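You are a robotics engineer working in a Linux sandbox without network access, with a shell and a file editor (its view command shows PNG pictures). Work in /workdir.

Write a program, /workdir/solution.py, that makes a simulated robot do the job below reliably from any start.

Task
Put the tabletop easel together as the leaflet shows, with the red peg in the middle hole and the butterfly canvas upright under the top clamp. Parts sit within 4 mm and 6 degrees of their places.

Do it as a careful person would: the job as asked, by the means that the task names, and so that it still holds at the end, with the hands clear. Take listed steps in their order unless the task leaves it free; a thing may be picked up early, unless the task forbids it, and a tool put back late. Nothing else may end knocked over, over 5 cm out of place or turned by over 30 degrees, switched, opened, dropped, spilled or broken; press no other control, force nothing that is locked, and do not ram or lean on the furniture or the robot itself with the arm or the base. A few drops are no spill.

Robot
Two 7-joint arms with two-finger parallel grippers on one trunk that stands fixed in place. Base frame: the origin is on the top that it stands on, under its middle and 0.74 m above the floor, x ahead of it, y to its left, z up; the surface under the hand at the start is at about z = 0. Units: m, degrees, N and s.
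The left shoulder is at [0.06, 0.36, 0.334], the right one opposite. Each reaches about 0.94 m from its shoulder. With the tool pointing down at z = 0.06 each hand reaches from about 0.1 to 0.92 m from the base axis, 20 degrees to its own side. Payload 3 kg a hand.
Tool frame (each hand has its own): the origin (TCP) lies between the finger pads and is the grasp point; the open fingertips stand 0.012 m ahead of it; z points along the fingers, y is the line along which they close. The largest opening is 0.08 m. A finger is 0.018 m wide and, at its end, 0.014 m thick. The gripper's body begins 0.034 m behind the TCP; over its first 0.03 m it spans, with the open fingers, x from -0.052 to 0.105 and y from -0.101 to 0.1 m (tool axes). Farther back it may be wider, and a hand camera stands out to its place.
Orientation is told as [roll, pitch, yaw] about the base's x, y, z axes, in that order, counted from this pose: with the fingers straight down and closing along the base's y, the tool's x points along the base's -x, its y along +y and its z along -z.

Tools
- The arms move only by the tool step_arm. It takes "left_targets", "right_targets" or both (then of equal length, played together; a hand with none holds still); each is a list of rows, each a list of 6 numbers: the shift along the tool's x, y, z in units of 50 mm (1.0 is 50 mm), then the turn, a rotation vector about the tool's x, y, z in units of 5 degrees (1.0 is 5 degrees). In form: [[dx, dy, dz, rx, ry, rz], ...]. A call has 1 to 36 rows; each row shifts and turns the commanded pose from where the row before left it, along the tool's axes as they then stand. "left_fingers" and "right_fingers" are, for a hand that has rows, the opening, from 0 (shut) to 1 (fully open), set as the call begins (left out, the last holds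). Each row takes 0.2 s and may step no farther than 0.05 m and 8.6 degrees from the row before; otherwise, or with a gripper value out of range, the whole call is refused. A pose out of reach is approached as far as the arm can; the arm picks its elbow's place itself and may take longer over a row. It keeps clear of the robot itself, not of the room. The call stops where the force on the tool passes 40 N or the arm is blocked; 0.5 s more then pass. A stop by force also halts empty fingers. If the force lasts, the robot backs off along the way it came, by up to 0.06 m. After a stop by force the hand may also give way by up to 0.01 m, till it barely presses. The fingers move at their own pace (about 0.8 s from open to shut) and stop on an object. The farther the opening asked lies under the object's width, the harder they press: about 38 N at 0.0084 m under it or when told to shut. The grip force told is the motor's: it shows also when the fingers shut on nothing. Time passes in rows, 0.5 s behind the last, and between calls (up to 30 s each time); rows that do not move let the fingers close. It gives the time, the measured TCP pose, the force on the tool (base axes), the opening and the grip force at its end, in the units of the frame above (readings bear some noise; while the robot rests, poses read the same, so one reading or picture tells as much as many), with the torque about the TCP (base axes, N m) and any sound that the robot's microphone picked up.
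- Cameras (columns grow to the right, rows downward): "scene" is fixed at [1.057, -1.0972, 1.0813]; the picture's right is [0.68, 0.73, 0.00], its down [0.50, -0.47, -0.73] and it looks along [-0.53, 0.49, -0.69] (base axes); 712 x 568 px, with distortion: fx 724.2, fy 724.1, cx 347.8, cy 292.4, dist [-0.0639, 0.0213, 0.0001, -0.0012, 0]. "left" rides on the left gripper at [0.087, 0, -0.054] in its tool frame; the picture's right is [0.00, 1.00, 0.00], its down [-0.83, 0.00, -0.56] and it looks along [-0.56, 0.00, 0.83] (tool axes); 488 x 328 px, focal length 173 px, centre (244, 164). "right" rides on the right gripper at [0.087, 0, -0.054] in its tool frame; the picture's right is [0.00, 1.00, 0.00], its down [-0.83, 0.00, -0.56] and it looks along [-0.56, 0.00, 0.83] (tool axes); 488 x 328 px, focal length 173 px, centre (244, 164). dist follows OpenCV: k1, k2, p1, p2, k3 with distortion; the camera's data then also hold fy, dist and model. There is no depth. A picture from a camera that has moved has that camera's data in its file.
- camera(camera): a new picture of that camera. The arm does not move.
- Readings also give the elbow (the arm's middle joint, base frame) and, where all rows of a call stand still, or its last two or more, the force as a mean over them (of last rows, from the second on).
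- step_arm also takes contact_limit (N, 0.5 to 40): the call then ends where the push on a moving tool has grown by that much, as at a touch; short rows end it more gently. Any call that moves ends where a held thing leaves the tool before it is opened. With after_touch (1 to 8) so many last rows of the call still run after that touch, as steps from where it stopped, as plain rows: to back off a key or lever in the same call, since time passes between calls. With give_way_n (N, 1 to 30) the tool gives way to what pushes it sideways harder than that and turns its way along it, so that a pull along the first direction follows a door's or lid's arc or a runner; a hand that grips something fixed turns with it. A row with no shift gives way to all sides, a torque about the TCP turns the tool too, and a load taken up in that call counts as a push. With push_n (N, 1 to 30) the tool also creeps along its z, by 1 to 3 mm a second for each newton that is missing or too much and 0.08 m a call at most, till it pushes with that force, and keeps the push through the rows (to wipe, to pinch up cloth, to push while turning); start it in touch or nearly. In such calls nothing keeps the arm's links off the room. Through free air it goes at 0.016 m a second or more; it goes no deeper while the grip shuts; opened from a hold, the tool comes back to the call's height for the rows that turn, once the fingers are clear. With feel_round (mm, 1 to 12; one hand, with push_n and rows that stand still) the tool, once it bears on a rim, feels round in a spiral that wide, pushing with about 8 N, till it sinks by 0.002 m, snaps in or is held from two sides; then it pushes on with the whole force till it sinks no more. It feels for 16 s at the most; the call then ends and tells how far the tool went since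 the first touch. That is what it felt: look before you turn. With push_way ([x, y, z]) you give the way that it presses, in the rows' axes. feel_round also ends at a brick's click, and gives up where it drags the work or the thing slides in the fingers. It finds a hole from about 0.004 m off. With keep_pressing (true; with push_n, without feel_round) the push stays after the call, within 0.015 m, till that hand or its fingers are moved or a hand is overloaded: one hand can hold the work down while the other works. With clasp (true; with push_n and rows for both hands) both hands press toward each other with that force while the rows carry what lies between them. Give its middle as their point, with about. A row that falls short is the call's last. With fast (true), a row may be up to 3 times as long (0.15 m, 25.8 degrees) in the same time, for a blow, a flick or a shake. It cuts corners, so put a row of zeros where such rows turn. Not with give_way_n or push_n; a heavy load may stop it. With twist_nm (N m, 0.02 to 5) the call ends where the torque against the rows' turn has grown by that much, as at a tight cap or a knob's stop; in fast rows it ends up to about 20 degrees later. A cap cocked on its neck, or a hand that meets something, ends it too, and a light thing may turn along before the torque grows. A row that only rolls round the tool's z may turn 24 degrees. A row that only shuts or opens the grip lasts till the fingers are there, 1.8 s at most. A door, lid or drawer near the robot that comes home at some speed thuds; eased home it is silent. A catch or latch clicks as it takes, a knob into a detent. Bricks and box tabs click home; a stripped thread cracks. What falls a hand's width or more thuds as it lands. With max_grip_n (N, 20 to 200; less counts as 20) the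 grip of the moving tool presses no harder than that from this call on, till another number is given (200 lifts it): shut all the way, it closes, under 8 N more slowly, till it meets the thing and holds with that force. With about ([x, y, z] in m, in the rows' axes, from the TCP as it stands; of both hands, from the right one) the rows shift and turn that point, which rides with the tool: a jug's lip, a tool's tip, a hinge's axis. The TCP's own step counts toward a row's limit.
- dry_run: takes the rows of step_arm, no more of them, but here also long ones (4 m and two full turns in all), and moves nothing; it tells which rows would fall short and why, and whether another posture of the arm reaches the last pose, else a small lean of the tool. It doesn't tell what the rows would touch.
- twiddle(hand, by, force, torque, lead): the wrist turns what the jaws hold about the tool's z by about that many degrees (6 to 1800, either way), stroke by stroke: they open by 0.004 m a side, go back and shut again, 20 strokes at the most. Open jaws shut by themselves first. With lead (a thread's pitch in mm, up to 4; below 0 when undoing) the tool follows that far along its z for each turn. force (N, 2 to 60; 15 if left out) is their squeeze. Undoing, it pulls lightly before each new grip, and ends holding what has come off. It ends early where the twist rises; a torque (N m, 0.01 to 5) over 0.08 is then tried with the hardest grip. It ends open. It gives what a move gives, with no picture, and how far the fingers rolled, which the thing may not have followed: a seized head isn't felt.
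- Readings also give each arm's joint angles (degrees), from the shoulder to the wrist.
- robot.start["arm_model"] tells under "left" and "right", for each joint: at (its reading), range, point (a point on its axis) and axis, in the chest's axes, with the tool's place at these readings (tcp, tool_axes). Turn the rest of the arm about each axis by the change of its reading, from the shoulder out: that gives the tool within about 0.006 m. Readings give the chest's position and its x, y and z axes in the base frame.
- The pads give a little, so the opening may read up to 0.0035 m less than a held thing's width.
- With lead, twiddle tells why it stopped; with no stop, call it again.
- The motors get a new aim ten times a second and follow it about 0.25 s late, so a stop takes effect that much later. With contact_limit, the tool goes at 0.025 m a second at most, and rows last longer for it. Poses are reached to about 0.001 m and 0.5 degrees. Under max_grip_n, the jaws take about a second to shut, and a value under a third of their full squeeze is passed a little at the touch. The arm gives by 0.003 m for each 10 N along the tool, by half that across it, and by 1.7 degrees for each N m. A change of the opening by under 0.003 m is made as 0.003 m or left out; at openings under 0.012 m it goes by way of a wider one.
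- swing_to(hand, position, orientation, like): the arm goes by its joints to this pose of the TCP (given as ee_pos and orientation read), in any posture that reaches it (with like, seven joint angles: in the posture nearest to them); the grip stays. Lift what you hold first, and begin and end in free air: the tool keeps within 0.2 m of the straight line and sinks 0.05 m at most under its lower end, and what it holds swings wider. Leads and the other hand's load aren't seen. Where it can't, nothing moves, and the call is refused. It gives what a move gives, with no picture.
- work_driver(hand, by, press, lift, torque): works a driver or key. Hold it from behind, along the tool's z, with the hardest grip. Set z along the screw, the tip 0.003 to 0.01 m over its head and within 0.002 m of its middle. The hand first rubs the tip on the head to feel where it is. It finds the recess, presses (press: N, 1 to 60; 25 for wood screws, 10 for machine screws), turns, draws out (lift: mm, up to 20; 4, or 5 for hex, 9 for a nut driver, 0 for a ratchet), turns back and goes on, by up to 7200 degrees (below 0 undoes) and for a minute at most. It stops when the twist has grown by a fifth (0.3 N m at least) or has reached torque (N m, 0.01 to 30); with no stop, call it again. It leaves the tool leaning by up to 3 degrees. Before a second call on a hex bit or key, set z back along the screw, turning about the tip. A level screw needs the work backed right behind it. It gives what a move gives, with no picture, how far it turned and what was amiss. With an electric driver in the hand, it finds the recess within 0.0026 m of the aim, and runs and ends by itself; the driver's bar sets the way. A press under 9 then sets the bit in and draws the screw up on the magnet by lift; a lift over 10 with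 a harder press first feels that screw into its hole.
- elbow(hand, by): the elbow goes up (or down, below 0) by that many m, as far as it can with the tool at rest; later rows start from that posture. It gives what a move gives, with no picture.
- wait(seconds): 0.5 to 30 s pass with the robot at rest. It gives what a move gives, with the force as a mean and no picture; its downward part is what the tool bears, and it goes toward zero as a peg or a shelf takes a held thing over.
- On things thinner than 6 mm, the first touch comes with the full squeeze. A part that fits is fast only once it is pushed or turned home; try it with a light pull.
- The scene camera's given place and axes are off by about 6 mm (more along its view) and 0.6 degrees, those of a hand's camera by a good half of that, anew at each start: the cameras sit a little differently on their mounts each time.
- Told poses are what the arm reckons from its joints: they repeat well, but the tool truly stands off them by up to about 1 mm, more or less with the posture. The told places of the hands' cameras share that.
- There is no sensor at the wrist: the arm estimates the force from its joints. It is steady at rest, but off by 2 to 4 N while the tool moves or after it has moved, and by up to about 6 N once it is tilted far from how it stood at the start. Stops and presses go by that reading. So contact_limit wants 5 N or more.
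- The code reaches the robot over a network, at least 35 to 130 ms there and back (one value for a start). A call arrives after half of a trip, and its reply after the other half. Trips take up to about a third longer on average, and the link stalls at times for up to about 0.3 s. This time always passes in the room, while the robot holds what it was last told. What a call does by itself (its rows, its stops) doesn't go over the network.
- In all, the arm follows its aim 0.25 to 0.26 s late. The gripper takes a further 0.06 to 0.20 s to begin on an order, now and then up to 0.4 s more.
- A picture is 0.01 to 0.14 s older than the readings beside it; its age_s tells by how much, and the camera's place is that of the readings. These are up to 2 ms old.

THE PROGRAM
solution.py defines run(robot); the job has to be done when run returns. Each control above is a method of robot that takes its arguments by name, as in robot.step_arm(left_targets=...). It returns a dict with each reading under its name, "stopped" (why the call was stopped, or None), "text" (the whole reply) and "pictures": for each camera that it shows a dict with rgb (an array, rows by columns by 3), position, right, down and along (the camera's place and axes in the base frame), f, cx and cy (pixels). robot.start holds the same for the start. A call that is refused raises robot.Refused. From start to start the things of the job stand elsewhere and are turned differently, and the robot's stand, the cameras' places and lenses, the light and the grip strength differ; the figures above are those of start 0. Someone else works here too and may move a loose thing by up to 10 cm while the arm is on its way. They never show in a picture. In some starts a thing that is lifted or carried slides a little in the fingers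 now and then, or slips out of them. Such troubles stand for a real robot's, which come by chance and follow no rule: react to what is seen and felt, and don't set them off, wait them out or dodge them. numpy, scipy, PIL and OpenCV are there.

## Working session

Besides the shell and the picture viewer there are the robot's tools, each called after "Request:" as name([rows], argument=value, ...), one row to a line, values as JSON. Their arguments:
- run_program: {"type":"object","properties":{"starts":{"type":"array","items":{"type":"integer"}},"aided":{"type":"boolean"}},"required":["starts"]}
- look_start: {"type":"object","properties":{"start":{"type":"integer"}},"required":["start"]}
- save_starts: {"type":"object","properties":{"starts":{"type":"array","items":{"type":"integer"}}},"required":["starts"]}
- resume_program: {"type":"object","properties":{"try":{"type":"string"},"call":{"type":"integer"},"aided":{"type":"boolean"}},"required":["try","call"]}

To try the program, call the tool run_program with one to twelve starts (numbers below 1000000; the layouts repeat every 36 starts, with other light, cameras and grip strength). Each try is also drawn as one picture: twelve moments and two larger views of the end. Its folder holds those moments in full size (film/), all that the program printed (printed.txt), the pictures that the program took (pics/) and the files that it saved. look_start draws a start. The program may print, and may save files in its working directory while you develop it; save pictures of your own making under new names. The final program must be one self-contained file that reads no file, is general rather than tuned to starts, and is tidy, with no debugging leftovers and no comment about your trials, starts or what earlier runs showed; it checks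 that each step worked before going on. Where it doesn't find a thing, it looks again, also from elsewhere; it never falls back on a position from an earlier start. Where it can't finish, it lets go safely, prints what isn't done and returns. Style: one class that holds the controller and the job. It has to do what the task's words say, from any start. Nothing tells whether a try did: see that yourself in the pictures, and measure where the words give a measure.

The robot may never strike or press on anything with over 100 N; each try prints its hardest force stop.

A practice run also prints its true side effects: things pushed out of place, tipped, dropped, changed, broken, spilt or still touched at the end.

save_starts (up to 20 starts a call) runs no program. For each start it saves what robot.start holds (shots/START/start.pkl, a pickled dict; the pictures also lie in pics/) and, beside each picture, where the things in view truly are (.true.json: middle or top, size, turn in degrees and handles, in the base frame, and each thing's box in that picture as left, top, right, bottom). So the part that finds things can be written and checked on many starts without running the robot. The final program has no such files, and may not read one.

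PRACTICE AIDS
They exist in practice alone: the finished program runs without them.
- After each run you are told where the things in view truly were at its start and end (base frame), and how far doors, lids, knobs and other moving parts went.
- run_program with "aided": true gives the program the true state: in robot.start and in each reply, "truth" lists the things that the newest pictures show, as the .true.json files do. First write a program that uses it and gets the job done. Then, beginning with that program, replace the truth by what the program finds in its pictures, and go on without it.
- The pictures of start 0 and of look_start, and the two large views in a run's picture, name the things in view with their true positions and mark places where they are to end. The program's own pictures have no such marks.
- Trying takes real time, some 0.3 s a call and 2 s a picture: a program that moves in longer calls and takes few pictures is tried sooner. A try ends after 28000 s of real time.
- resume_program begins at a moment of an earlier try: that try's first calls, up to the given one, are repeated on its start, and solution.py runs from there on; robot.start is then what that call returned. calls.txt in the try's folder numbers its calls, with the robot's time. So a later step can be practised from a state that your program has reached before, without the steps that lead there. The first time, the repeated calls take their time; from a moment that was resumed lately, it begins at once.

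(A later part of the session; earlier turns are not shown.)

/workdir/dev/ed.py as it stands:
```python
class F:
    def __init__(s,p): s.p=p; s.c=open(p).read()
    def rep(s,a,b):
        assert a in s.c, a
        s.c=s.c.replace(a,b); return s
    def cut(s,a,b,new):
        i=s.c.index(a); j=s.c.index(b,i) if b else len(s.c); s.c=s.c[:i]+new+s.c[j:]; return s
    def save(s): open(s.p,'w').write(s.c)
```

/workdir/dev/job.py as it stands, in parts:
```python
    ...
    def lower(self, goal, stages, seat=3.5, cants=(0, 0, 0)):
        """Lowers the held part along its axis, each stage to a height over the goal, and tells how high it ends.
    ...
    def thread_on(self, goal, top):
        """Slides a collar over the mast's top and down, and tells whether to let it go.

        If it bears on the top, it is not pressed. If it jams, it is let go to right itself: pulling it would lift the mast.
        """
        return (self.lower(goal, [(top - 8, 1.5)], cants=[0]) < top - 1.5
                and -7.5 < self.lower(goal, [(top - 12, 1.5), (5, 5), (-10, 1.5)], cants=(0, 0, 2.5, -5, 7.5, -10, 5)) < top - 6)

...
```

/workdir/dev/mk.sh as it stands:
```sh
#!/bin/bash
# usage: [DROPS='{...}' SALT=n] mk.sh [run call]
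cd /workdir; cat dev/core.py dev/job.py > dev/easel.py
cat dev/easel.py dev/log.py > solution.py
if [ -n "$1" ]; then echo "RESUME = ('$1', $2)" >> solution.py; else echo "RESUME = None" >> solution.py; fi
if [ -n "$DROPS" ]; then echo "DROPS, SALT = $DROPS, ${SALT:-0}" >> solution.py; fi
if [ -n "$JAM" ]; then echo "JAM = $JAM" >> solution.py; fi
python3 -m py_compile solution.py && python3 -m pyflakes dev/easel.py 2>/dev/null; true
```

```bash
cd /workdir; sed -n 330,660p dev/core.py
```

```text
        rows = self.rows([self.aim, *poses])
        for k in range(0, len(rows), 36):
            if self.accept(self.step(**{f'{self.hand}_targets': rows[k:k + 36]}, **options), poses[:k + 36][-1]):
                return self.reply['stopped']
        return ''

    def slide(self, goal, step=20.0, touch=None, about=(0, 0, 0)):
        """Moves a point of the tool straight to the goal, so many mm a row, and tells whether it was stopped."""
        start, way = self.aim @ move(*about), untwist(inv(self.aim @ move(*about)) @ goal @ move(*about))
        count = int(max(norm(goal[:3, 3] - self.aim[:3, 3]) / step, norm(way[3:]) / 6)) + 1
        poses = [start @ twist(way * (k + 1) / count) @ inv(move(*about)) for k in range(count)]
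        stopped = self.follow(poses, **({'contact_limit': touch} if touch else {}))
        if "row's line" in stopped:
            share = apply(inv(start) @ self.tool, about) @ way[:3] / (way[:3] @ way[:3] + 1e-6)
            self.aim = start @ twist(way * share) @ inv(move(*about))
        return bool(stopped)

    def jaws(self, opening):
        self.follow([self.aim], **{f'{self.hand}_fingers': min(opening / 80, 1.0)})

    def hand_gaps(self, tools, obstacles):
        """The clearance of the hand and its load at each tool pose."""
        body = [HAND, WRIST, self.fingers(self.opening, self.opening)]
        if self.held:
            body.append(self.in_hand @ SHAPES[self.held])
        return self.gaps(np.array(tools)[:, None] @ np.concatenate(body), obstacles).min(1)

    def open_air(self, pose, obstacles):
        """The lowest pose straight above this one where the hand and its load have room to swing."""
        poses = [move(z=rise) @ pose for rise in range(0, 220, 10)]
        gaps = self.hand_gaps(poses, obstacles)
        passable = np.minimum.accumulate(gaps) > min(gaps[0], 4) - 1
        return poses[np.argmax(np.minimum(gaps, 25) * passable)]

    @staticmethod
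    def between(start, end, step):
        """Postures on the way from one to another, the last included, at most a step apart."""
        return np.linspace(start, end, int(norm(end - start) / step) + 2)[1:]

    def rate(self, stops, obstacles):
        """The cost of a route, and by what share it lacks clearance. A load should stay low and well inside the table."""
        postures = np.concatenate([stops[:1]] + [self.between(a, b, 4) for a, b in zip(stops, stops[1:])])
        tools = self.forward(postures)[0]
        gaps = np.minimum(self.hand_gaps(tools, obstacles), self.arm_gaps(postures, obstacles) + 20)
        near_ends = np.minimum(gaps[[0, -1]] - 2, 18) + 0.6 * norm(postures[:, None] - stops[[0, -1]], axis=2)
        wanted = np.minimum(near_ends.min(1), {None: 45, 'foot': 25}.get(self.held, 35))
        lack = np.maximum((wanted - gaps) / np.maximum(wanted, 15), 0)
        exposure = np.full(len(tools), 40.0)
        if self.held:
            boxes = (tools @ self.in_hand)[:, None] @ SHAPES[self.held]
            stray = (np.abs(boxes[..., 0, 3] - self.poses['board'][0, 3] + 15) + np.abs(boxes[..., 0, :3]).sum(2)).max(1)
            exposure += boxes[:, 0, 2, 3] + 0.007 * stray ** 2
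        return 10 * lack.max() + lack.sum() + exposure.sum() / 1000, lack.max()

    def route(self, start, end, obstacles):
        """Postures that lead clear of everything from one posture to another, found by shifting stops on the way."""
        def shifted(posture, shift, spin=(0, 0, 0)):
            return self.inverse(move(*shift) @ self.forward(posture[None])[0][0] @ twist((0, 0, 0, *spin)), posture[None], 10)[0][0]

        stops = np.array([start + share * (end - start) for share in (0, 0.15, 0.5, 0.8, 1)])
        cost, lack = self.rate(stops, obstacles)
        if lack < 0.05 and not self.held:
            return [start, end]
        places, straight = self.forward(stops)[0][:, :3, 3], stops
        for x, z in itertools.product((0, 45, 90), (60, 110, 170)):
            lane = [(self.poses['board'][0, 3] + x - places[k, 0] if self.held else 0, 0, z - places[k, 2]) for k in (1, 2, 3)]
            tried = np.array([start, *map(shifted, straight[1:4], lane), end])
            cost, lack, stops = min((cost, lack, stops), (*self.rate(tried, obstacles), tried), key=lambda option: option[0])
        for trial in range(600):
            tried, (first, last) = stops.copy(), np.sort(self.random.integers(1, 4, 2))
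            shift = self.random.normal(0, self.random.choice((15, 40, 120)), 3)
            spin = self.random.normal(0, self.random.choice((0, 12)), 3)
            tried[first:last + 1] = [shifted(stop, shift, spin) for stop in stops[first:last + 1]]
            cost, lack, stops = min((cost, lack, stops), (*self.rate(tried, obstacles), tried), key=lambda option: option[0])
            if lack < 0.1 + trial / 1200 and trial >= (350 if self.held else 80):
                return stops
        raise RuntimeError('no clear way was found')

    def advance(self, start, end):
        """Takes the arm from one posture to the next: a load in slow rows, the empty hand in a swing."""
        tools = self.forward(self.between(start, end, 2))[0]
        if self.held or not self.swing(tools[-1], end):
            if 'force' in self.follow(tools):
                raise RuntimeError('the hand met something on its way')
            self.probe(f'advance {np.abs(self.joints - end).max():.0f}')
            if np.abs(self.joints - end).max() > 12 or norm((self.tool - tools[-1])[:3, 3]) > 8:
                self.swing(tools[-1], end)
        if norm((self.tool - tools[-1])[:3, 3]) > 15:
            raise RuntimeError('the arm fell short on its way')

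    def travel(self, pose, posture=None):
        """Rises to open air, moves the arm over and comes down to the pose."""
        obstacles = self.obstacles()
        if posture is None:
            cost, posture = self.posture([pose], obstacles)
            if np.isinf(cost):
                raise RuntimeError('a pose is out of reach')
        raised, above = self.open_air(self.aim, obstacles), self.open_air(pose, obstacles)
        if raised[2, 3] > self.aim[2, 3] + 1:
            self.slide(raised)
        stops = self.route(self.joints, self.inverse(above, posture[None])[0][0], obstacles)
        stops = [stops[0], *np.concatenate([self.between(a, b, 70) for a, b in zip(stops, stops[1:])])]
        for start, end in zip(stops, stops[1:]):
            self.advance(start, end)
        if above[2, 3] > pose[2, 3] + 1 and self.slide(pose, touch=8):
            raise RuntimeError('the hand met something on its way down')

    # ---- Sight

    @staticmethod
    def outline(name):
        """Points along a thing's bevelled edges, each with the normals of the two faces that meet there."""
        def spoke(k):
            return np.array([np.cos(k * np.pi / 12), 0, np.sin(k * np.pi / 12)])

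        def rim(radius, y, z, face, sense=1, step=1):
            return [(radius * spoke(k) + (0, y, z), face * Y, sense * spoke(k)) for k in np.arange(0, 24, step)]

        if name == 'peg':
            sides = [((8.5 if y < 0 else 3.75) * spoke(k) + y * Y, spoke(k - 0.5), spoke(k + 0.5))
                     for k in range(24) for y in np.arange(-16.5, 16, 1.5)]
            return np.array(rim(8.7, -17.3, 0, -1, step=0.4) + rim(8.7, 0, 0, 1, step=0.4) + rim(2.6, 20, 0, 1, step=3) + sides)
        found, unit = [], inv(SHAPES[name])
        for box, axis, s, t in itertools.product(SHAPES[name], range(3), (-1, 1), (-1, 1)):
            u, v, w = box[:3, axis], s * box[:3, (axis + 1) % 3], t * box[:3, (axis + 2) % 3]
            count = int(norm(u)) + 1
            points = box[:3, 3] + v + w + np.outer((2 * np.arange(count) + 1) / count - 1, u)
            v, w = v / norm(v), w / norm(w)
            for side in (v - w, w - v, v + w):
                local = (points + 0.2 * side) @ unit[:, :3, :3].transpose(0, 2, 1) + unit[:, None, :3, 3]
                points = points[~(np.abs(local) <= 1).all(2).any(0)]
            found += [(point - 0.25 * (v + w), v, w) for point in points]
        if name == 'mast':
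            for z, side in itertools.product(HOLES, (-1, 1)):
                found += rim(4, 8 * side, z, side, -1)
        return np.array(found)

    @staticmethod
    def hidden(boxes, points, eye):
        unit = inv(boxes)
        spin, length = unit[:, :3, :3].transpose(0, 2, 1), norm(eye - points, axis=1)
        start, way = points @ spin + unit[:, None, :3, 3], (eye - points) / length[:, None] @ spin + 1e-12
        enter, leave = ((-np.sign(way) - start) / way).max(2), ((np.sign(way) - start) / way).min(2)
        return (np.minimum(leave, length) - np.maximum(enter, 0) > 0.4).any(0)

    def look(self):
        picture = self.robot.camera(camera='right')['pictures']['right']
        hand = np.r_[HAND, self.fingers(self.opening - 2, self.opening + 4)]
        return {'image': cv2.GaussianBlur(picture['rgb'].astype(np.float32), (0, 0), 0.6), 'tool': self.tool,
                'f': picture['f'], 'centre': np.array([picture['cx'], picture['cy']]) - 0.5,
                'hand': self.tool @ move(1.5, 0, 1.5) @ hand}

    def project(self, view, points):
        """Pixels, places in the camera's frame, and which points are in the picture."""
        local = apply(inv(view['tool'] @ self.mount), points)
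        pixels = local[:, :2] / np.maximum(local[:, 2:], 1) * view['f'] + view['centre']
        return pixels, local, (local[:, 2] > 20) & (np.abs(pixels - view['centre']) < view['centre'] - 4).all(1)

    @staticmethod
    def colours(view, pixels):
        return cv2.remap(view['image'], pixels.astype(np.float32), None, cv2.INTER_LINEAR, borderMode=cv2.BORDER_REPLICATE)

    def visible(self, view, name, pose, boxes):
        edges, eye = self.edges[name], (view['tool'] @ self.mount)[:3, 3]
        points, normals = apply(pose, edges[:, 0]), edges[:, 1:] @ pose[:3, :3].T
        facing = np.einsum('nij,nj->ni', normals, eye - points) > 0
        sharp = ((normals[:, 0] * normals[:, 1]).sum(1) < 0.5) & (name != 'peg')
        _, local, inside = self.project(view, points)
        stride = 1 if name == 'peg' else np.clip(local[:, 2] // 120, 1, 3)
        keep = inside & facing.any(1) & (sharp | ~facing.all(1)) & (np.arange(len(points)) % stride == 0)
        keep[keep] = ~self.hidden(np.r_[boxes, view['hand']], (points + 0.25 * normals.sum(1))[keep], eye)
        return edges[keep]

    def match(self, view, name, pose, edges, reach):
        """For each edge point the nearest clear edge in the picture: its pixel, outward normal and weight, and the glare there."""
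        points = apply(pose, edges[:, 0])
        pixels = self.project(view, points)[0]
        along = self.project(view, points + np.cross(edges[:, 1], edges[:, 2]) @ pose[:3, :3].T)[0] - pixels
        along /= norm(along, axis=1, keepdims=True) + 1e-9
        across, steps = along[:, ::-1] * (1, -1), np.arange(-reach - 1, reach + 1.1, 0.5)
        outward = self.project(view, points + (edges[:, 1] + edges[:, 2]) @ pose[:3, :3].T)[0] - pixels
        across *= np.where((across * outward).sum(1, keepdims=True) < 0, -1, 1)
        line = pixels[:, None] + steps[:, None] * across[:, None]
        profile = sum(self.colours(view, line + k * along[:, None]) for k in (-1, 0, 1)) / 3
        contrast = 200 * norm(profile[:, 3:-1] - profile[:, 1:-3], axis=2) / (profile[:, 2:-2].mean(2) + 60)
        slope = norm(profile[:, 2:] ** 1.5 - profile[:, :-2] ** 1.5, axis=2)
        left, middle, right, steps = slope[:, :-2], slope[:, 1:-1], slope[:, 2:], steps[2:-2]
        merit = ((middle >= left) & (middle > right)) * np.minimum(contrast, 25) * np.exp(-1.4 * (steps / reach) ** 2)
        if name == 'peg':
            # The glossy head mirrors things, so on it only a step from red to another colour counts.
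            red = profile @ (1, -2, 1) / (profile.sum(2) + 20)
            beyond = np.pad(red, ((0, 0), (0, 2)), 'edge')[:, 6:]
            merit *= (edges[:, :1, 1] > 0) | (beyond < np.minimum(red[:, :-4] - 0.03, 0.07))
        pick = np.arange(len(points)), merit.argmax(1)
        shift = steps[pick[1]] + 0.25 * (left - right)[pick] / np.minimum((left - 2 * middle + right)[pick], -1e-6)
        weight = np.clip((contrast[pick] - 4) / 12, 0, 1) * (merit[pick] > 0)
        return pixels + (shift * (weight > 0))[:, None] * across, across, weight, (profile[..., 0] > 246).mean(1)

    def fit(self, views, groups, reaches=(6, 4, 2.5, 1.5), calibrate=False):
        """Fits things to the edges in the pictures, and with calibrate also the camera's seat on the hand.

        A group moves as one: it is a dict of guessed poses, a frame, and its slack in that frame.
        Returns the poses and their support, the share of the visible edges that the pictures bear out.
        """
        poses = {name: pose for group in groups for name, pose in group[0].items()}
        slack = np.concatenate([group[2] for group in groups] + [(4, 4, 8, 1, 1, 1) if calibrate else [1e-4] * 6])
        state, mount = np.zeros(len(slack)), self.mount
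        for reach in reaches:
            boxes = np.concatenate([pose @ SHAPES[name] for name, pose in {**self.poses, **poses}.items()
                                    if name != 'board' or name in poses])
            pairs = []
            for k, (members, frame, _) in enumerate(groups):
                for name, view in itertools.product(members, views):
                    edges = self.visible(view, name, poses[name], boxes)
                    if len(edges):
                        pairs.append((slice(6 * k, 6 * k + 6), frame, name, view, edges[:, 0],
                                      *self.match(view, name, poses[name], edges, reach)))
            for _ in range(3):
                matrix, vector = np.diag(slack ** -2.0), -state / slack ** 2
                for own, frame, name, view, points, found, across, weight, _ in pairs:
                    pixels, local, _ = self.project(view, apply(poses[name], points))
                    error = ((found - pixels) * across).sum(1)
                    pull = np.c_[across, -(across * local[:, :2]).sum(1) / local[:, 2]] * view['f'] / local[:, 2:]
                    to_frame = inv(frame) @ view['tool'] @ self.mount
                    push, lever = pull @ to_frame[:3, :3].T, apply(to_frame, local) - state[own][:3]
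                    jacobian = np.zeros((len(points), len(state)))
                    jacobian[:, own] = np.c_[push, np.radians(np.cross(lever, push))]
                    jacobian[:, -6:] = -np.c_[pull, np.radians(np.cross(local, pull))]
                    trust = weight / (1 + (4 * error / reach) ** 2)
                    # Blur makes a thing look a little fatter or thinner; that must not count as distance.
                    swell = trust @ jacobian / (trust.sum() + 1)
                    matrix += jacobian.T @ (trust[:, None] * (jacobian - swell))
                    vector += (jacobian - swell).T @ (trust * error)
                state += np.linalg.solve(matrix, vector)
                if calibrate:
                    self.mount = mount @ twist(state[-6:])
                for k, (members, frame, _) in enumerate(groups):
                    for name, pose in members.items():
                        poses[name] = frame @ twist(state[6 * k:6 * k + 6]) @ inv(frame) @ pose
        # A few edges may fit by chance, the more so with several pictures to choose from.
        borne, count = 0, 10 if len(views) == 1 else 40
        for _, _, name, view, points, found, across, weight, glare in pairs:
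            error = ((found - self.project(view, apply(poses[name], points))[0]) * across).sum(1)
            error -= np.clip(weight @ error / (weight.sum() + 5), -1, 1)
            # Edges that run in a rare direction count for more, as they alone tell a shift along the others.
            rarity = (((across @ across[::len(across) // 100 + 1].T) ** 8).mean(1) + 0.002) ** -0.5
            merit = weight * np.exp(-0.5 * (error / 0.6) ** 2)
            borne += len(points) * np.average(merit, weights=rarity)
            count += len(points) * np.average(1 - 0.6 * glare * (1 - merit), weights=rarity)
        return poses, borne / count

    def refit(self, views, members, frame, slack, shifts):
        """The best fit of a group from guesses that are shifted in its frame."""
        groups = [({name: guess @ inv(frame) @ pose for name, pose in members.items()}, guess, slack)
                  for guess in (frame @ twist(shift) for shift in shifts)]
        return max((self.fit(views, [group]) for group in groups), key=lambda option: option[1])

    @staticmethod
    def lying(name, pose, give=0):
        """The group for a thing that lies on the table, with at least so much give in its height and tilt."""
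        height, tilt = {'ledge': (4, 8), 'clamp': (4, 8), 'canvas': (2, 2), 'peg': (0.3, 0.2)}.get(name, (1, 0.2))
        tilt = tilt if name == 'peg' else max(tilt, give / 2)
        return {name: pose}, move(*apply(pose, MIDDLES[name])), (10, 10, max(height, give), tilt, tilt, 8)

    def neighbours(self, name):
        """The boxes of things that a part cannot overlap. A big part may have shoved the loose ones aside."""
        others = ['foot', 'leaflet'] + list(STEPS[max(len(self.built), 1):]) * (name not in ('mast', 'canvas'))
        return np.concatenate([TABLE] + [self.poses[other] @ SHAPES[other] for other in others if other in self.poses.keys() - {name}])

    def sweep(self, views, name, rest, area, count, cell=2.5):
        """The places and headings in the area where the outline of a thing's top fits the pictures best."""
        points, normals = apply(rest, self.edges[name][:, 0]), self.edges[name][:, 1:] @ rest[:3, :3].T
        rim = (normals[:, :, 2].min(1) < 0.01) & (normals[:, :, 2].max(1) > 0.01)
        rim &= points[:, 2] < 1 if name == 'leaflet' else ~self.hidden(rest @ SHAPES[name], points + 0.25 * normals.sum(1), 1e4 * Z)
        pick = np.flatnonzero(rim)[::rim.sum() // 90 + 1]
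        points, inward = points[pick], np.angle(-normals[pick].sum(1) @ (1, 1j, 0))
        # Wood may look lighter or darker than the table: with its angle doubled, an edge counts the same either way.
        fold = 1 if name in TINTS else 2
        levels, pad = np.round(points[:, 2] / 4) * 4, int(norm(points[:, :2], axis=1).max() / cell) + 2
        xs, ys = (np.arange(area[i] - pad * cell, area[i + 1] + pad * cell, cell) for i in (0, 2))
        floor, slopes = np.stack(np.meshgrid(xs, ys, [0], indexing='ij'), -1).reshape(-1, 3), {}
        taken = self.hidden(self.neighbours(name), floor + max(levels.min() - 17, 0) * Z, 1e5 * Z).reshape(len(xs), -1)
        free = 1 - cv2.dilate(taken.astype(np.uint8), np.ones((3, 3)))
        for level in np.unique(levels):
            total = seen = 0
            for view in views:
                pixels, local, inside = self.project(view, floor + level * Z)
                image = self.colours(view, pixels.reshape(len(xs), -1, 2)) @ np.float32(TINTS.get(name, WOOD)).T
                slope = np.array(np.gradient(np.atleast_3d(cv2.GaussianBlur(image, (0, 0), 0.8)), axis=(0, 1)))
                low = inside & (pixels[:, 1] > 200)
                inside[low] = ~self.hidden(inv(view['tool'] @ self.mount) @ view['hand'], local[low], np.zeros(3))
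                weight = (inside & (pixels[:, 1] < 280)) * (300 / np.maximum(norm(local, axis=1), 100)) ** 4
                weight = np.float32(weight).reshape(len(xs), -1, 1)
                total = total + weight * slope / (norm(slope, axis=(0, 3))[..., None] + 6)
                seen = seen + weight
            slope = (total[0] + 1j * total[1]) / (seen + 0.05)
            slope = free * (slope ** fold).sum(2) / (norm(slope, axis=2) + 1e-6) ** (fold - 1)
            slopes[level] = [cv2.GaussianBlur(np.float32(part), (0, 0), 0.8) for part in (slope.real, slope.imag)]
        rows, columns, found = len(xs) - 2 * pad, len(ys) - 2 * pad, []
        for yaw in np.arange(0, 360, np.clip(200 / pad, 2.5, 15)):
            spin, score = turn('z', yaw)[:2, :2].T, np.zeros((rows, columns), np.float32)
            cells = np.round(points[:, :2] @ spin / cell).astype(int) + pad
            for (i, j), normal, level in zip(cells, np.complex64(np.exp(1j * fold * (inward + np.radians(yaw)))), levels):
                for share, slope in zip((normal.real, normal.imag), slopes[level]):
                    score += share * slope[i:i + rows, j:j + columns]
            for _ in range(2):
                i, j = np.unravel_index(score.argmax(), score.shape)
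                found.append((score[i, j], xs[i + pad], ys[j + pad], yaw))
                score[max(i - 6, 0):i + 7, max(j - 6, 0):j + 7] = -1e3
        best, half = [], 45 if name in TWINS and np.abs(rest[2, :3]).max() > 0.999 else 180
        for _, x, y, yaw in sorted(found, reverse=True):
            if all(np.hypot(x - u, y - v) > 12 or abs((yaw - w + half) % (2 * half) - half) > 25 for u, v, w in best):
                best.append((x, y, yaw))
                if len(best) == count:
                    break
        return [move(x, y) @ turn('z', yaw) @ rest for x, y, yaw in best]

    def marks(self, views, name, pose):
        """From 0 to 1, how well the colours fit: the mast's dark holes, or the upright butterfly's spots and wings."""
        if name not in ('mast', 'canvas'):
            return 1.0
        shares = []
        for view in views:
            eye = apply(inv(pose), (view['tool'] @ self.mount)[:3, 3])
            if name == 'mast':
                points = [(0, 8 * np.sign(eye[1]), z + beside) for beside in (0, 12) for z in HOLES]
            else:
                points = [(side * x, -8.5, z) for x, z in ((23.5, 81), (32.5, 90), (30, 56)) for side in (-1, 1)]
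            pixels, _, inside = self.project(view, apply(pose, points))
            red, green, blue = self.colours(view, pixels[None])[0].T
            if inside.all() and name == 'mast':
```

```bash
cd /workdir; sed -n 660,980p dev/core.py; cat dev/log.py
```

```text
            if inside.all() and name == 'mast':
                shares.append(np.mean(red[:3] < 0.7 * red[3:]))
            elif inside.all() and eye[1] < -0.2 * norm(eye):
                shares.append(np.mean([red[:2] > 1.4 * blue[:2], blue[2:4] > 1.15 * green[2:4],
                                       green[4:] > np.maximum(1.2 * red, 0.87 * blue)[4:]]))
        return max(shares, default=0.4 if name == 'canvas' else 0.0)

    def falls(self, name):
        poses = [(turn('xy', spin) @ inv(move(*MIDDLES[name])), height) for *spin, height in FALLS[name]]
        return [move(z=height - apply(pose, self.edges[name][:, 0])[:, 2].min()) @ pose for pose, height in poses]

    def search(self, views, name, rests, area=TABLE_TOP, give=0):
        """Finds a part in its berth or in an area, resting in one of these ways, and tells whether it did."""
        def rated(poses, support):
            free = self.gaps(poses[name] @ SHAPES[name], self.neighbours(name)).min() > -5
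            return max(((free * support * (0.6 + 0.4 * self.marks(views, name, twin)), twin)
                        for twin in poses[name] @ TWINS.get(name, [move()])), key=lambda option: option[0])

        guesses = [self.poses.pop(name)] if name in self.poses else []
        if not views:
            return False
        guesses += [guess for rest in rests for guess in self.sweep(views, name, rest, area, 6)]
        if name in BERTHS:
            guesses += [self.poses['board'] @ turn('z', spin) @ BERTHS[name] @ RESTS[name] for spin in (0, 180)]
        options = sorted((rated(*self.fit(views, [self.lying(name, guess, give)], (4, 3, 2, 1.5))) for guess in guesses),
                         key=lambda option: -option[0])
        for _, pose in options[:4] if name in ('ledge', 'clamp') or give else ():
            members, frame, slack = self.lying(name, pose, give)
            tilts = [(0, 0, 0, tilt.real, tilt.imag, 0) for tilt in 1.25 * slack[3] * np.exp(2j * np.pi * np.arange(6) / 6)]
            options.append(rated(*self.refit(views, members, frame, slack, tilts)))
        support, pose = max(options, key=lambda option: option[0])
        self.probe(f'found {support:.2f}')
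        self.poses.update({name: pose} if support > 0.4 else {})
        if name == 'canvas':
            self.butterfly_seen = self.marks(views, name, pose) > 0.6
        return support > 0.4

    def look_round(self, outlooks, rise=0):
        """A view from each outlook that can be reached, raised by at least so much and out of the way of things."""
        views = []
        for place, heading, pitch in outlooks:
            lowest = move(*place) @ turn('yz', (pitch, heading)) @ DOWN @ move(*-LENS)
            poses = np.array([move(z=height) @ lowest for height in range(rise, 200, 30)])
            for pose in poses[self.hand_gaps(poses, self.obstacles()) > 30][:1]:
                with contextlib.suppress(RuntimeError):
                    self.travel(pose)
                    views.append(self.look())
        return views

    def survey(self, rise):
        """Looks over the table from six sides, finds what is there and measures how the camera sits."""
        self.poses = {}
        views = self.look_round(OUTLOOKS, rise)
        if len(views) < 4:
            return False
        groups = [self.lying(name, self.sweep(views, name, RESTS[name], TABLE_TOP, 1)[0]) for name in ('board', 'foot')]
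        self.poses.update(self.fit(views, groups, (8, 6, 4, 3, 2, 1.5), calibrate=True)[0])
        # Only the leaflet's lower edge is matched, which may be off lengthwise: so it is taken to be longer.
        self.poses['leaflet'] = self.sweep(views, 'leaflet', RESTS['leaflet'], TABLE_BACK, 1)[0] @ np.diag([1.7, 1, 1, 1])
        for name in ('canvas', 'mast', 'ledge', 'clamp', 'peg'):
            self.search(views, name, [RESTS[name]])
        groups = [self.lying(name, pose) for name, pose in self.poses.items() if name != 'leaflet']
        poses, support = self.fit(views, groups, (2, 1.5), calibrate=True)
        self.poses.update(poses)
        self.probe(f'survey {support:.2f}')
        # The board's outline is the same both ways round, but the parts in their berths tell which it is.
        if sum(apply(inv(poses['board']) @ poses[name], MIDDLES[name]) @ BERTHS[name][:3, 3] for name in BERTHS if name in poses) < 0:
            self.poses['board'] = poses['board'] @ turn('z', 180)
        return support > 0.45

    # ---- Planning

    @staticmethod
    def grips(name):
        """Ways to hold a part: a cost, the tool's pose in the part's frame, and the width held."""
        if name == 'foot':
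            return [(abs(tilt - 10) / 60, SOCKET @ pointing((0, 0, -17), -Z, ahead, tilt), 56 if ahead[1] else 40)
                    for ahead in (X, -X, Y, -Y) for tilt in (-30, -12, 0, 12, 30, 45)]
        if name == 'mast':
            return [(abs(tilt - 52) / 10 + abs(z - 276) / 20 + high / 3, pointing(z * Z + high * up, -up, -Z, tilt), 24 if up[1] else 16)
                    for up in (X, -X, Y, -Y) for z in (276, 280, 262) for tilt in (52, 45, 35) for high in (2, 7.5)]
        if name == 'peg':
            return [(abs(tilt + 20) / 5 + height - 9, pointing((0, -16, height), -Z, -Y, tilt), 17)
                    for tilt in (-25, -20, -15) for height in (9, 9.8)]
        if name == 'ledge':
            return [(abs(tilt - 45) / 10 + abs(x - 62) / 10 + (z - 17) / 3, pointing((side * x, -19.9, z), -Z, -side * X, tilt), 32.2)
                    for side in (-1, 1) for x in (56, 62, 68, 74) for tilt in (45, 38, 30) for z in (17, 20)]
        if name == 'canvas':
            return [(abs(tilt - 42) / 10 + (18 - inset) / 8, pointing((side * (65 - inset), 0, 131 - inset), -Z, -side * X, tilt), 17)
                    for side in (-1, 1) for tilt in (50, 42, 34, 25) for inset in (18, 10)]
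        return [(abs(tilt - 32) / 15 + (z - 17) / 3, pointing((0, -8.5, z) - back * ahead, -Z, ahead, tilt), 52 if ahead[1] else 55)
                for ahead in (X, -X, Y, -Y) for tilt in (42, 32, 20, 8) for back in (4, 12) for z in (17, 20)]

    def holds(self, name):
        """Ways to lift a part however it lies, told as the grips are."""
        found = []
        for (point, axis, width), into, side, tilt, back in itertools.product(HOLDS[name], (X, Y, Z, -X, -Y, -Z), (-1, 1), TILTS, (0, 6, 11)):
            if not axis @ into and into @ self.poses[name][2, :3] < -0.55:
                grip = pointing(point, into, side * np.cross(axis, into), tilt) @ move(z=-back)
                if self.gaps(grip @ np.r_[self.fingers(width + 2, width + 22), HAND, WRIST], SHAPES[name]).min() > 0:
                    found.append((back / 6, grip, width))
        return found

    @staticmethod
    def backed(tool, distance):
        """The tool drawn back from a grip: upwards, or lengthwise where one finger is over the other."""
        return tool @ move(z=-distance) if abs(tool[2, 1]) > 0.25 else move(z=distance) @ tool

    def goals(self, name):
        """The ways in which a part may go in, each with a cost: the part's pose in place and, for the mast, its lean."""
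        if name == 'foot':
            return [(0, move(self.poses['board'][0, 3] + 40, -690) @ turn('z', -170), None)]
        host, place = PLACES[name]
        goal = self.poses[host] @ place
        if name == 'mast':
            return [(cost, goal @ turn('z', spin), np.array([side, front])) for side in (-1, 1)
                    for cost, spin, front in ((0, 0, -1), (5, 180, 1))]
        if name == 'peg':
            return [(abs(roll) / 60, goal @ turn('y', roll), None) for roll in (-40, 40, -55, 55)]
        return [(0, goal, None)]

    @staticmethod
    def leaning(goal, lean, angle, inset, depth):
        """The mast leaning both ways, with its low corner so far inside the socket's corner and below the rim."""
        return (goal @ move(*lean * (CORNER - inset), SOCKET_DEPTH - depth)
                @ twist((0, 0, 0, -lean[1] * angle, lean[0] * angle, 0)) @ move(*-lean * CORNER))

    def approach(self, name, goal, lean, grip):
        """A part's poses on its way home: in sight of its host, at the entry, and in place."""
        back = 20 * (self.misses % 2)
        if name == 'mast':
            # The more level the fingers are, the farther back the camera has to be to see the foot.
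            back += 600 * max(0.79 + grip[2, 2], 0)
            entry = self.leaning(goal, lean, LEAN, 5, -8)
            return [move(*(goal @ grip)[:2, 2] * -(60 + back), 25) @ entry, entry, goal]
        if name == 'foot':
            offsets = (0, 0, 30), (0, 0, 30)
        elif name == 'peg':
            offsets = (0, -26, 0) - (65 + back) * grip[:3, 2], (0, -22, 0) - 25 * grip[:3, 2]
        elif name == 'canvas':
            offsets = (0, -45 - back, 25), (0, -1, 12)
        else:
            rise = MAST - PLACES[name][1][2, 3]
            offsets = (0, -90 - back, rise + 12), (0, 0, rise + 4)
        return [goal @ move(*offset) for offset in offsets] + [goal]

    def tightness(self, tools, boxes, obstacles):
        """A cost that grows as the hand comes near things; the fingertips may come nearer than the rest."""
        gaps = self.gaps(np.array(tools)[:, None] @ np.r_[boxes, HAND, WRIST], obstacles).min(0)
        tips, rest = gaps[:len(boxes)].min(), gaps[len(boxes):].min()
        return np.inf if tips < -1.5 or rest < 1 else 3 / (tips + 2) + 6 / rest

    def plan_placing(self, name, grip, width):
        """The cheapest way to put a part in place with this grip: the cost, which goal, and the posture to begin in."""
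        obstacles = self.obstacles(name)
        best = (np.inf, None, None)
        for index, (cost, goal, lean) in enumerate(self.goals(name)):
            tools = [pose @ grip for pose in self.approach(name, goal, lean, grip)]
            tools.append(tools[-1] @ move(z=-HOVER))
            between = tools[1] @ twist(untwist(inv(tools[1]) @ tools[2]) / 2)
            cost += self.tightness(tools + [between], self.fingers(width, width + 14), obstacles)
            if cost < best[0]:
                strain, posture = self.posture(tools, obstacles)
                best = min(best, (cost + strain, index, posture), key=lambda option: option[0])
        return best

    def parkings(self, name, grip, width, count):
        """Ways to set a part down on a free spot, as far as can be right way up, the best first: cost, tool pose and posture."""
        obstacles, options = self.obstacles(name), []
        load, fingers = inv(grip) @ SHAPES[name], self.fingers(width, width + 14)
        for spot, heading, tilt in itertools.product(SPOTS, range(0, 360, 45), TILTS):
            spot = apply(self.poses['board'], spot)
            tool = pointing(spot, -Z, turn('z', heading)[:3, 0], tilt)
            up, boxes = (tool @ inv(grip))[2, :3], tool @ np.r_[load, fingers, HAND, WRIST]
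            if np.abs(up).max() > 0.99:
                tool[2, 3] += spot[2] + 4 - (boxes[:, 2, 3] - np.abs(boxes[:, 2, :3]).sum(1)).min()
                part = tool @ inv(grip)
                wrong = {'mast': abs(up[2]), 'peg': abs(up[1])}.get(name, 1 - up[2])
                x, _, z = apply(part, MIDDLES[name])
                cramped, near_edge = max(420 - norm((spot - self.pivots[0])[:2]), 0), max(x - self.poses['board'][0, 3] - 60, 0)
                cost = 15 * wrong + z / 10 + cramped / 40 + near_edge / 10 + self.random.uniform(0, 2)
                options.append((cost + self.tightness([tool], np.r_[load, fingers], obstacles), tool))
        for cost, tool in sorted(options, key=lambda option: option[0])[:count]:
            strain, posture = self.posture([move(z=HOVER) @ tool, tool], obstacles) if cost < np.inf else (np.inf, None)
            if strain < np.inf:
                yield cost + strain, tool, posture

    def plan_parking(self, name, grip, width):
        return next(self.parkings(name, grip, width, 12), (np.inf, None, None))

    def handy(self, name, pose):
        """Tells whether the part whose turn it is could go straight to its place if it lay like this."""
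        known, self.poses = self.poses, {**self.poses, name: pose}
        plan = name == STEPS[len(self.built)] and self.plan_grasp(name, self.grips(name), self.plan_placing)
        self.poses = known
        return bool(plan)

    def reaches(self, paths, opening, obstacles):
        """Those paths of the tool that are clear and that the arm can follow: a cost, the path and the posture to begin in."""
        for tools in paths:
            cost = self.tightness(tools, self.fingers(opening, opening), obstacles)
            strain, posture = self.posture(tools, obstacles) if cost < 10 else (np.inf, None)
            if strain < np.inf:
                yield cost + strain, tools, posture

    @staticmethod
    def clasps(side):
        """Ways to set one corner of the shut fingertips on the flat canvas's side, in the frame of the hinge."""
        for (camera, lean), yaw, roll in itertools.product(((1, 12), (1, 22), (-1, 35)), (-50, -30, -12, 12, 30, 50), (-14, 0, 14)):
            grip = turn('xy', (roll, yaw)) @ pointing((0, 0, 0), -Y, camera * side * X, -camera * lean)
            corners = apply(grip, [(x, y, 12) for x in (-9, 9) for y in (-14, 14)])
            corner = corners[np.argmin(side * corners[:, 0])]
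            height = corner[1] - corners[:, 1].min()
            if height < 11:
                yield move(65 * side, max(height - 6.5, 0)) @ move(*-corner) @ grip

    def hinge_paths(self, obstacles):
        """Paths for a hinge near an edge of the flat canvas, the shortest first: lifted level, over a free spot and down."""
        paths = []
        for hinge in self.poses['canvas'] @ TWINS['canvas'] @ move(z=HINGE):
            level = move(*-hinge[:3, 3]) @ levelled(hinge, 0)
            upright = turn('z', bearing(hinge)) @ move(z=4) @ SHAPES['canvas']
            for spot in [hinge[:3, 3] * (1, 1, 0), *apply(self.poses['board'], SPOTS)]:
                if hinge[2, 1] > 0 and self.gaps(move(*spot) @ upright, obstacles).min() > 3:
                    lowering = [move(*spot + (HINGE + rise) * Z) @ level for rise in (40, -3)]
                    paths.append([hinge, move(*hinge[:2, 3], HINGE + 45) @ level, *lowering])
        return sorted(paths, key=lambda path: norm(path[1] - path[2]) + self.random.uniform(0, 100))

    def clasp_options(self, hand, side, path, obstacles):
        """The ways for one hand to go along a hinge's path: a cost, its side, grip and posture, and its limbs on the way."""
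        self.use(hand)
        frames, options = [move(z=HOVER) @ path[0] @ move(x=10 * side), *path], []
        for cost, tools, posture in self.reaches([frames @ grip for grip in self.clasps(side)], 0, obstacles):
            postures = list(itertools.accumulate(tools, lambda last, tool: self.inverse(tool, last[None], 20)[0][0], initial=posture))
            if np.abs(np.array(postures)[..., None] - self.limits).min() > 12:
                options.append((cost, (side, inv(path[0]) @ tools[1], posture), [self.limbs(posture) for posture in postures]))
        return options

    def plan_clasping(self):
        """A way to take the flat canvas between both hands: the hinge's path, and each hand's side, grip and posture."""
        obstacles = self.obstacles('canvas')[len(self.other_arm):]
        for path in self.hinge_paths(obstacles)[:10]:
            side = 1 if path[0][1, 0] < 0 else -1
            pairs = itertools.product(self.clasp_options('left', -side, path, obstacles), self.clasp_options('right', side, path, obstacles))
            for left, right in sorted(pairs, key=lambda pair: pair[0][0] + pair[1][0]):
                if all(self.gaps(*limbs).min() > 12 for limbs in zip(left[2], right[2])):
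                    return path, {'left': left[1], 'right': right[1]}
        return ()

    def drags(self, obstacles):
        """Ways to shift the flat canvas, the best first: over nothing new, and to where both hands reach it well."""
        canvas, ways = self.poses['canvas'], []
        x, y, _ = apply(canvas, MIDDLES['canvas'])
        heading = bearing(canvas)
        start, floor = move(x, y), turn('z', heading) @ blocks((-65, 65, -65, 65, 2, 40))
        before = np.array([self.gaps(start @ floor, box[None])[0] for box in obstacles])
        walls = (before > 0) | (obstacles[:, 2, 3] > 30)
        for dx, dy, yaw in self.random.uniform((-80, -150, -40), (160, 150, 40), (800, 3)):
            frames = np.array([start @ twist((dx * k, dy * k, 0, 0, 0, yaw * k)) for k in np.linspace(0, 1, 7)])
            gaps = np.array([self.gaps(frames @ floor, box[None]).min() for box in obstacles[walls & (before < 220)]])
            if np.all(gaps > np.minimum(before[walls & (before < 220)], 7) - 2):
                off = np.hypot(x + dx - self.poses['board'][0, 3] - 50, max(abs(y + dy + 220) - 120, 0))
                ways.append((off / 15 + abs((heading + yaw + 25) % 90 - 45) / 15, frames[::3] @ inv(start)))
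        return [shifts for _, shifts in sorted(ways, key=lambda way: way[0])]

    def plan_dragging(self):
        """A way to drag the flat canvas under two fingertips: the tool's poses and a posture."""
        obstacles, face = self.obstacles('canvas'), apply(self.poses['canvas'], MIDDLES['canvas']) + 26 * Z
        for shifts in self.drags(obstacles[len(self.other_arm) + 1:])[:24:4]:
            for ahead, tilts in ((0, (-28, 0, 28)), (15, (-43, 43))):
                presses = [pointing(face + ahead * X, -Z, turn('z', heading)[:3, 0], tilt) for heading in range(0, 360, 30) for tilt in tilts]
                options = list(self.reaches([[move(z=HOVER) @ press, *shifts @ press] for press in presses], 70, obstacles))
                if options:
                    return min(options, key=lambda option: option[0])[1:]
        return ()

    def plan_grasp(self, name, grips, plan_next):
        """The best of these grips for taking a part and going on with it: the grip, its slant, width and opening, and a posture.

        On a part that lies askew the fingers may close at a slant, on the level, which sets it straight.
        """
        pose, obstacles, options = self.poses[name], self.obstacles(name), []
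        for cost, grip, width in grips:
            ways = [(0.5, move(), 22), (0.9, move(), 12)]
            if 0.1 < abs((pose @ grip)[2, 1]) < 0.5:
                ways.append((5, inv(pose @ grip) @ levelled(pose @ grip, 1), 24))
            for extra, slant, spare in ways:
                tools = [self.backed(pose @ grip @ slant, distance) for distance in (HOVER, 40, 20, 8, 0)]
                extra += self.tightness(tools, self.fingers(width, width + spare), obstacles)
                extra += self.random.uniform(0, 2) * max(self.fumbles - 1, 0)
                options.append((cost + extra, grip, slant, width, width + spare, [tools[0], tools[-1]]))
        best = (np.inf,)
        for cost, grip, slant, width, opening, tools in sorted(options, key=lambda option: option[0]):
            if cost + 1 >= best[0]:
                break
            strain, posture = self.posture(tools, obstacles)
            if cost + strain < best[0]:
                cost += strain + plan_next(name, grip, width)[0]
                best = min(best, (cost, grip, slant, width, opening, posture), key=lambda option: option[0])
        return best[1:]

    def hindrances(self, name):
        """The neighbours that have to go, if that is enough to get hold of a part."""
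        gaps = {part: self.gaps(self.poses[name] @ SHAPES[name], self.poses[part] @ SHAPES[part]).min()
                for part in STEPS[len(self.built):] if part != name}
        known, near = self.poses, sorted((part for part in gaps if gaps[part] < 80), key=gaps.get)
        for count in range(len(near)):
            self.poses = {part: pose for part, pose in known.items() if part not in near[:count + 1]}
            plan = self.plan_clasping() if self.flat(name) else self.plan_grasp(name, self.holds(name), self.plan_parking)
            self.poses = known
            if plan:
                return near[count::-1]
        return []



import pickle, time, traceback, sys, copy
np.set_printoptions(suppress=True, linewidth=200, precision=1)
DROPS, SALT, JAM = {}, 0, {}
STATE = ('poses', 'built', 'held', 'in_hand', 'held_width', 'mount', 'aim', 'pickup', 'misses', 'fumbles', 'easel_lost', 'target', 'butterfly_seen')
class Proxy:
    def __init__(s, robot, start): s._r, s.start, s.n, s.last = robot, start, 0, start
    def __getattr__(s, k):
        f = getattr(s._r, k)
        if k == 'Refused': return f
        def g(**a):
            s.n += 1; s.last = f(**a); return s.last
        return g
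class Logged(Easel):
    def __init__(s, robot):
        s.L = []; s.notes = []; s.snaps = {}; s.reply = robot.start; s.stage = 'start'; s.t0 = time.process_time()
        super().__init__(robot)
    def note(s, *a):
        s.notes.append(f'[{s.robot.n} {s.stage}] ' + ' '.join(map(str, a)))
    def read(s, reply):
        old = s.reply; super().read(reply)
        if old is reply: return
        if reply.get('stopped'): s.note('STOP', reply['stopped'][:110].replace('stopped in ', '').replace('(right hand)', ''), reply[s.hand + '_wrist_force'], 'w', round(s.opening, 1), reply['right_finger_force'], 'at', s.tool[:3, 3].round(), 't', reply['clock'])
        t = reply.get('text', '')
        for line in t.split('\n'):
            if 'sound' in line.lower() or 'heard' in line.lower(): s.note('SOUND', line)
    def look(s):
        v = super().look(); got = s.robot.last
        v['id'] = len(s.L)
        s.L.append(dict(pic=got['pictures']['right'], truth=got.get('truth'), stage=s.stage, tool=s.tool, opening=s.opening, mount=s.mount, before=dict(s.poses), held=s.held, in_hand=s.in_hand, built=list(s.built), call=s.robot.n,
                        read={k: x for k, x in s.reply.items() if k not in ('pictures', 'arm_model', 'truth')}))
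        return v
    def fit(s, views, groups, *a, **k):
        poses, sup = super().fit(views, groups, *a, **k)
        if s.stage != 'survey' and not s.stage.startswith('search') and not s.stage.startswith('measure_load') and not s.quiet:
            s.L[views[-1]['id']].setdefault('after', {}).update(poses)
            s.note('fit v', [v['id'] for v in views], f'{sup:.2f}', *['+'.join(g[0]) + f' {untwist(inv(g[1]) @ poses[n] @ inv(g[0][n]) @ g[1])}' for g in groups for n in list(g[0])[:1]])
        return poses, sup
    quiet = False
    def refit(s, views, members, frame, *a, **k):
        s.quiet = True; poses, sup = super().refit(views, members, frame, *a, **k); s.quiet = False; n = list(members)[0]
        if not s.stage.startswith('measure_load'):
            s.L[views[-1]['id']].setdefault('after', {}).update(poses)
            s.note('refit v', [v['id'] for v in views], f'{sup:.2f}', '+'.join(members), untwist(inv(frame) @ poses[n] @ inv(members[n]) @ frame))
        return poses, sup
    drop_at = None; dice = None
    def close_on(s, name, *a):
        super().close_on(name, *a); s.drop_at = None
        if s.dice is None: s.dice = np.random.default_rng([SALT, int(s.robot.start['pictures']['right']['rgb'].sum())]); s.dropped = set()
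        if s.stage.startswith('take') and name not in s.dropped and s.dice.random() < DROPS.get(name, 0):
            s.drop_at = int(s.dice.integers(1, 5) if s.dice.random() < 0.4 else s.dice.integers(7, 75)); s.note('DROP planned', s.drop_at)
        s.dropped.add(name)
    def follow(s, poses, **o):
        if s.held and s.drop_at is not None and not o:
            k = s.drop_at
            if len(poses) > k:
                s.drop_at = None; poses = list(poses)
                if k: super().follow(poses[:k])
                s.note('DROP', s.held, apply(s.tool @ s.in_hand, MIDDLES[s.held]).round())
                super().follow(poses[k:k + 2], right_fingers=(s.opening + 6) / 80)
                return super().follow(poses[k + 2:] or poses[-1:], right_fingers=0)
            s.drop_at -= len(poses)
        return super().follow(poses, **o)
    def measure_easel(s, view):
        if s.held in JAM:
            middle = move(*apply(s.in_hand, (0, 0, 9))); s.in_hand = middle @ turn('y', JAM.pop(s.held)) @ inv(middle) @ s.in_hand; s.note('JAM')
        return super().measure_easel(view)
    def slide(s, goal, *a, **k):
        r = super().slide(goal, *a, **k)
        s.note('slide', 'err', untwist(inv(s.aim) @ s.tool), 'F', s.reply[s.hand + '_wrist_force'], 'w', round(s.opening, 1), 'q', s.joints.round().astype(int), 'STOPPED' if r else '')
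        return r
    def swing(s, pose, posture):
        r = super().swing(pose, posture)
        if not r: s.note('REFUSED', s.joints.round(), np.round(posture))
        elif np.abs(s.joints - posture).max() > 15: s.note('swing off', np.round(posture), s.joints.round())
        return r
    def route(s, a, b, obs):
        t = time.process_time(); r = super().route(a, b, obs)
        if len(r) > 2: s.note('route', s.held, np.round(s.rate(r, obs), 2).tolist(), s.forward(r)[0][:, :3, 3].round().astype(int).tolist(), round(time.process_time() - t, 1))
        return r
    def probe(s, text):
        s.note('PROBE', text)
        if text == 'entry': s.look()
    def plan_grasp(s, name, *a):
        t = time.process_time(); r = super().plan_grasp(name, *a); s.note('grip', a[1].__name__, *([untwist(r[0]).round(), untwist(r[1])[3:].round(), r[2], r[3], r[4].round()] if r else []), round(time.process_time() - t)); return r
    def rel(s):
        return {n: untwist(inv(s.poses[h] @ P) @ s.poses[n]) for n, (h, P) in PLACES.items() if n in s.built and n in s.poses and h in s.poses}
def _wrap(m):
    def f(s, *a, **k):
        old, s.stage = s.stage, m + (' ' + a[0] if a and isinstance(a[0], str) else '')
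        if m in ('pick_up', 'put', 'find', 'inspect', 'stand_foot'):
            s.snaps[s.robot.n] = copy.deepcopy({k: getattr(s, k) for k in STATE if hasattr(s, k)}); s.note('BEGIN')
        if m == 'measure_load': s.drop_at = None
        try: return getattr(Easel, m)(s, *a, **k)
        except (RuntimeError, LookupError) as e:
            if not hasattr(e, 'seen'):
                e.seen = 1; s.note('TROUBLE', e)
                if isinstance(e, (IndexError, KeyError)): print('BUG', traceback.format_exc()[-700:])
            raise
        finally:
            if m == 'measure_load' and s.held: s.L[-1].setdefault('after', {})[s.held] = s.poses[s.held]
            if m == 'survey': s.note('mount', untwist(s.mount).round(2))
            s.stage = old
    if hasattr(Easel, m): setattr(Logged, m, f)
for _m in ('survey', 'find', 'search', 'take', 'put', 'measure_load', 'release', 'inspect', 'stand_foot', 'put_back', 'pick_up', 'park', 'stand_up', 'drag', 'see_butterfly'): _wrap(_m)
def run(robot):
    import builtins; out = builtins.print; said = []
    def quiet(*a):
        if said.count(a) < 2 and len(said) < 14 or not str(a[0]).startswith('Setback'): out(*a)
        said.append(a)
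    globals()['print'] = quiet
    if RESUME:
        D = pickle.load(open(f'/workdir/runs/{RESUME[0]}/log.pkl', 'rb'))
        E = Logged(Proxy(robot, D['start'])); E.robot.n = RESUME[1]
        E.read(robot.start); E.use('right'); E.__dict__.update(D['snaps'][RESUME[1]]); E.prepare = lambda: None; E.butterfly_seen = D['snaps'][RESUME[1]].get('butterfly_seen', True); E.poses.pop('table', None)
        if E.held: E.put_back = lambda: E.__dict__.pop('put_back')
    else:
        E = Logged(Proxy(robot, robot.start))
    try: E.run()
    except Exception: print(traceback.format_exc()[-600:])
    finally:
        pickle.dump(dict(L=E.L, poses=E.poses, mount=E.mount, snaps=E.snaps, start=E.robot.start), open('log.pkl', 'wb'))
        open('notes.txt', 'w').write('\n'.join(E.notes) + '\n')
        print('built', len(E.built), 'cpu', round(time.process_time() - E.t0))
```

```bash
cd /workdir; python3 - <<'P'
import sys; sys.path.insert(0,'dev')
from ed import F
F('dev/job.py').rep("and -7.5 < self.lower(goal, [(top - 12, 1.5)","and self.lower(goal, [(top - 12, 1.5)").save()
P
JAM="dict(ledge=13,clamp=16)" dev/mk.sh 058_start134 105; tail -3 solution.py; ls runs | tail -5; grep -n "105" runs/058_start134/notes.txt | head
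```

```text
        print('built', len(E.built), 'cpu', round(time.process_time() - E.t0))
RESUME = ('058_start134', 105)
JAM = dict(ledge=13,clamp=16)
058_start137
058_start138
059_start138
060_start138
061_start134
40:[35 pick_up mast] grip plan_placing [  0.   2. 276. 105. 105. -36.] [0. 0. 0.] 24 46 [ 42.  23.  13. 133. -33.  75. -11.] 0
127:[105 take ledge] slide err [ 0.4  0.   0.5  0.  -0.   0. ] F [-2.3, 0.1, -0.7] w 31.9 q [ 20  22   3 133 -36  65 -21] 
128:[105 put ledge] BEGIN
129:[105 put ledge] route ledge [7.45, 0.0] [[458, -285, 82], [423, -363, 64], [401, -514, 96], [406, -565, 169], [446, -663, 361]] 6.2
```

Request:
resume_program(try="058_start134", call=105, aided=true)

```text
start 134: the program ran to its end; ended at 496 s after 111 calls; force stops 0; side effects: none; picture: runs/062_start134/film.png
truly, at the start (base frame, m): easel foot middle [0.347, -0.625, 0.035], turned 141.0 degrees; easel mast middle [0.33, -0.249, 0.021], turned -179.0 degrees; ledge peg middle [0.396, -0.128, 0.015], turned 91.0 degrees; canvas ledge middle [0.449, -0.346, 0.019], turned -109.0 degrees; butterfly canvas middle [0.264, -0.191, 0.071], turned 91.0 degrees; top clamp middle [0.405, -0.196, 0.02], turned 91.0 degrees; easel parts board middle [0.345, -0.249, 0.01], turned 91.0 degrees
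truly, at the end (base frame, m): easel foot middle [0.387, -0.69, 0.035], turned -169.0 degrees; easel mast middle [0.397, -0.741, 0.169], turned -169.0 degrees; ledge peg middle [0.392, -0.72, 0.114], turned -163.0 degrees; canvas ledge middle [0.394, -0.725, 0.134], turned -169.0 degrees; butterfly canvas middle [0.397, -0.731, 0.205], turned -169.0 degrees; top clamp middle [0.4, -0.754, 0.272], turned -169.0 degrees; easel parts board middle [0.345, -0.249, 0.01], turned 91.0 degrees
Setback: the clamp did not go into its place.
The easel is put together.
built 6 cpu 61
```

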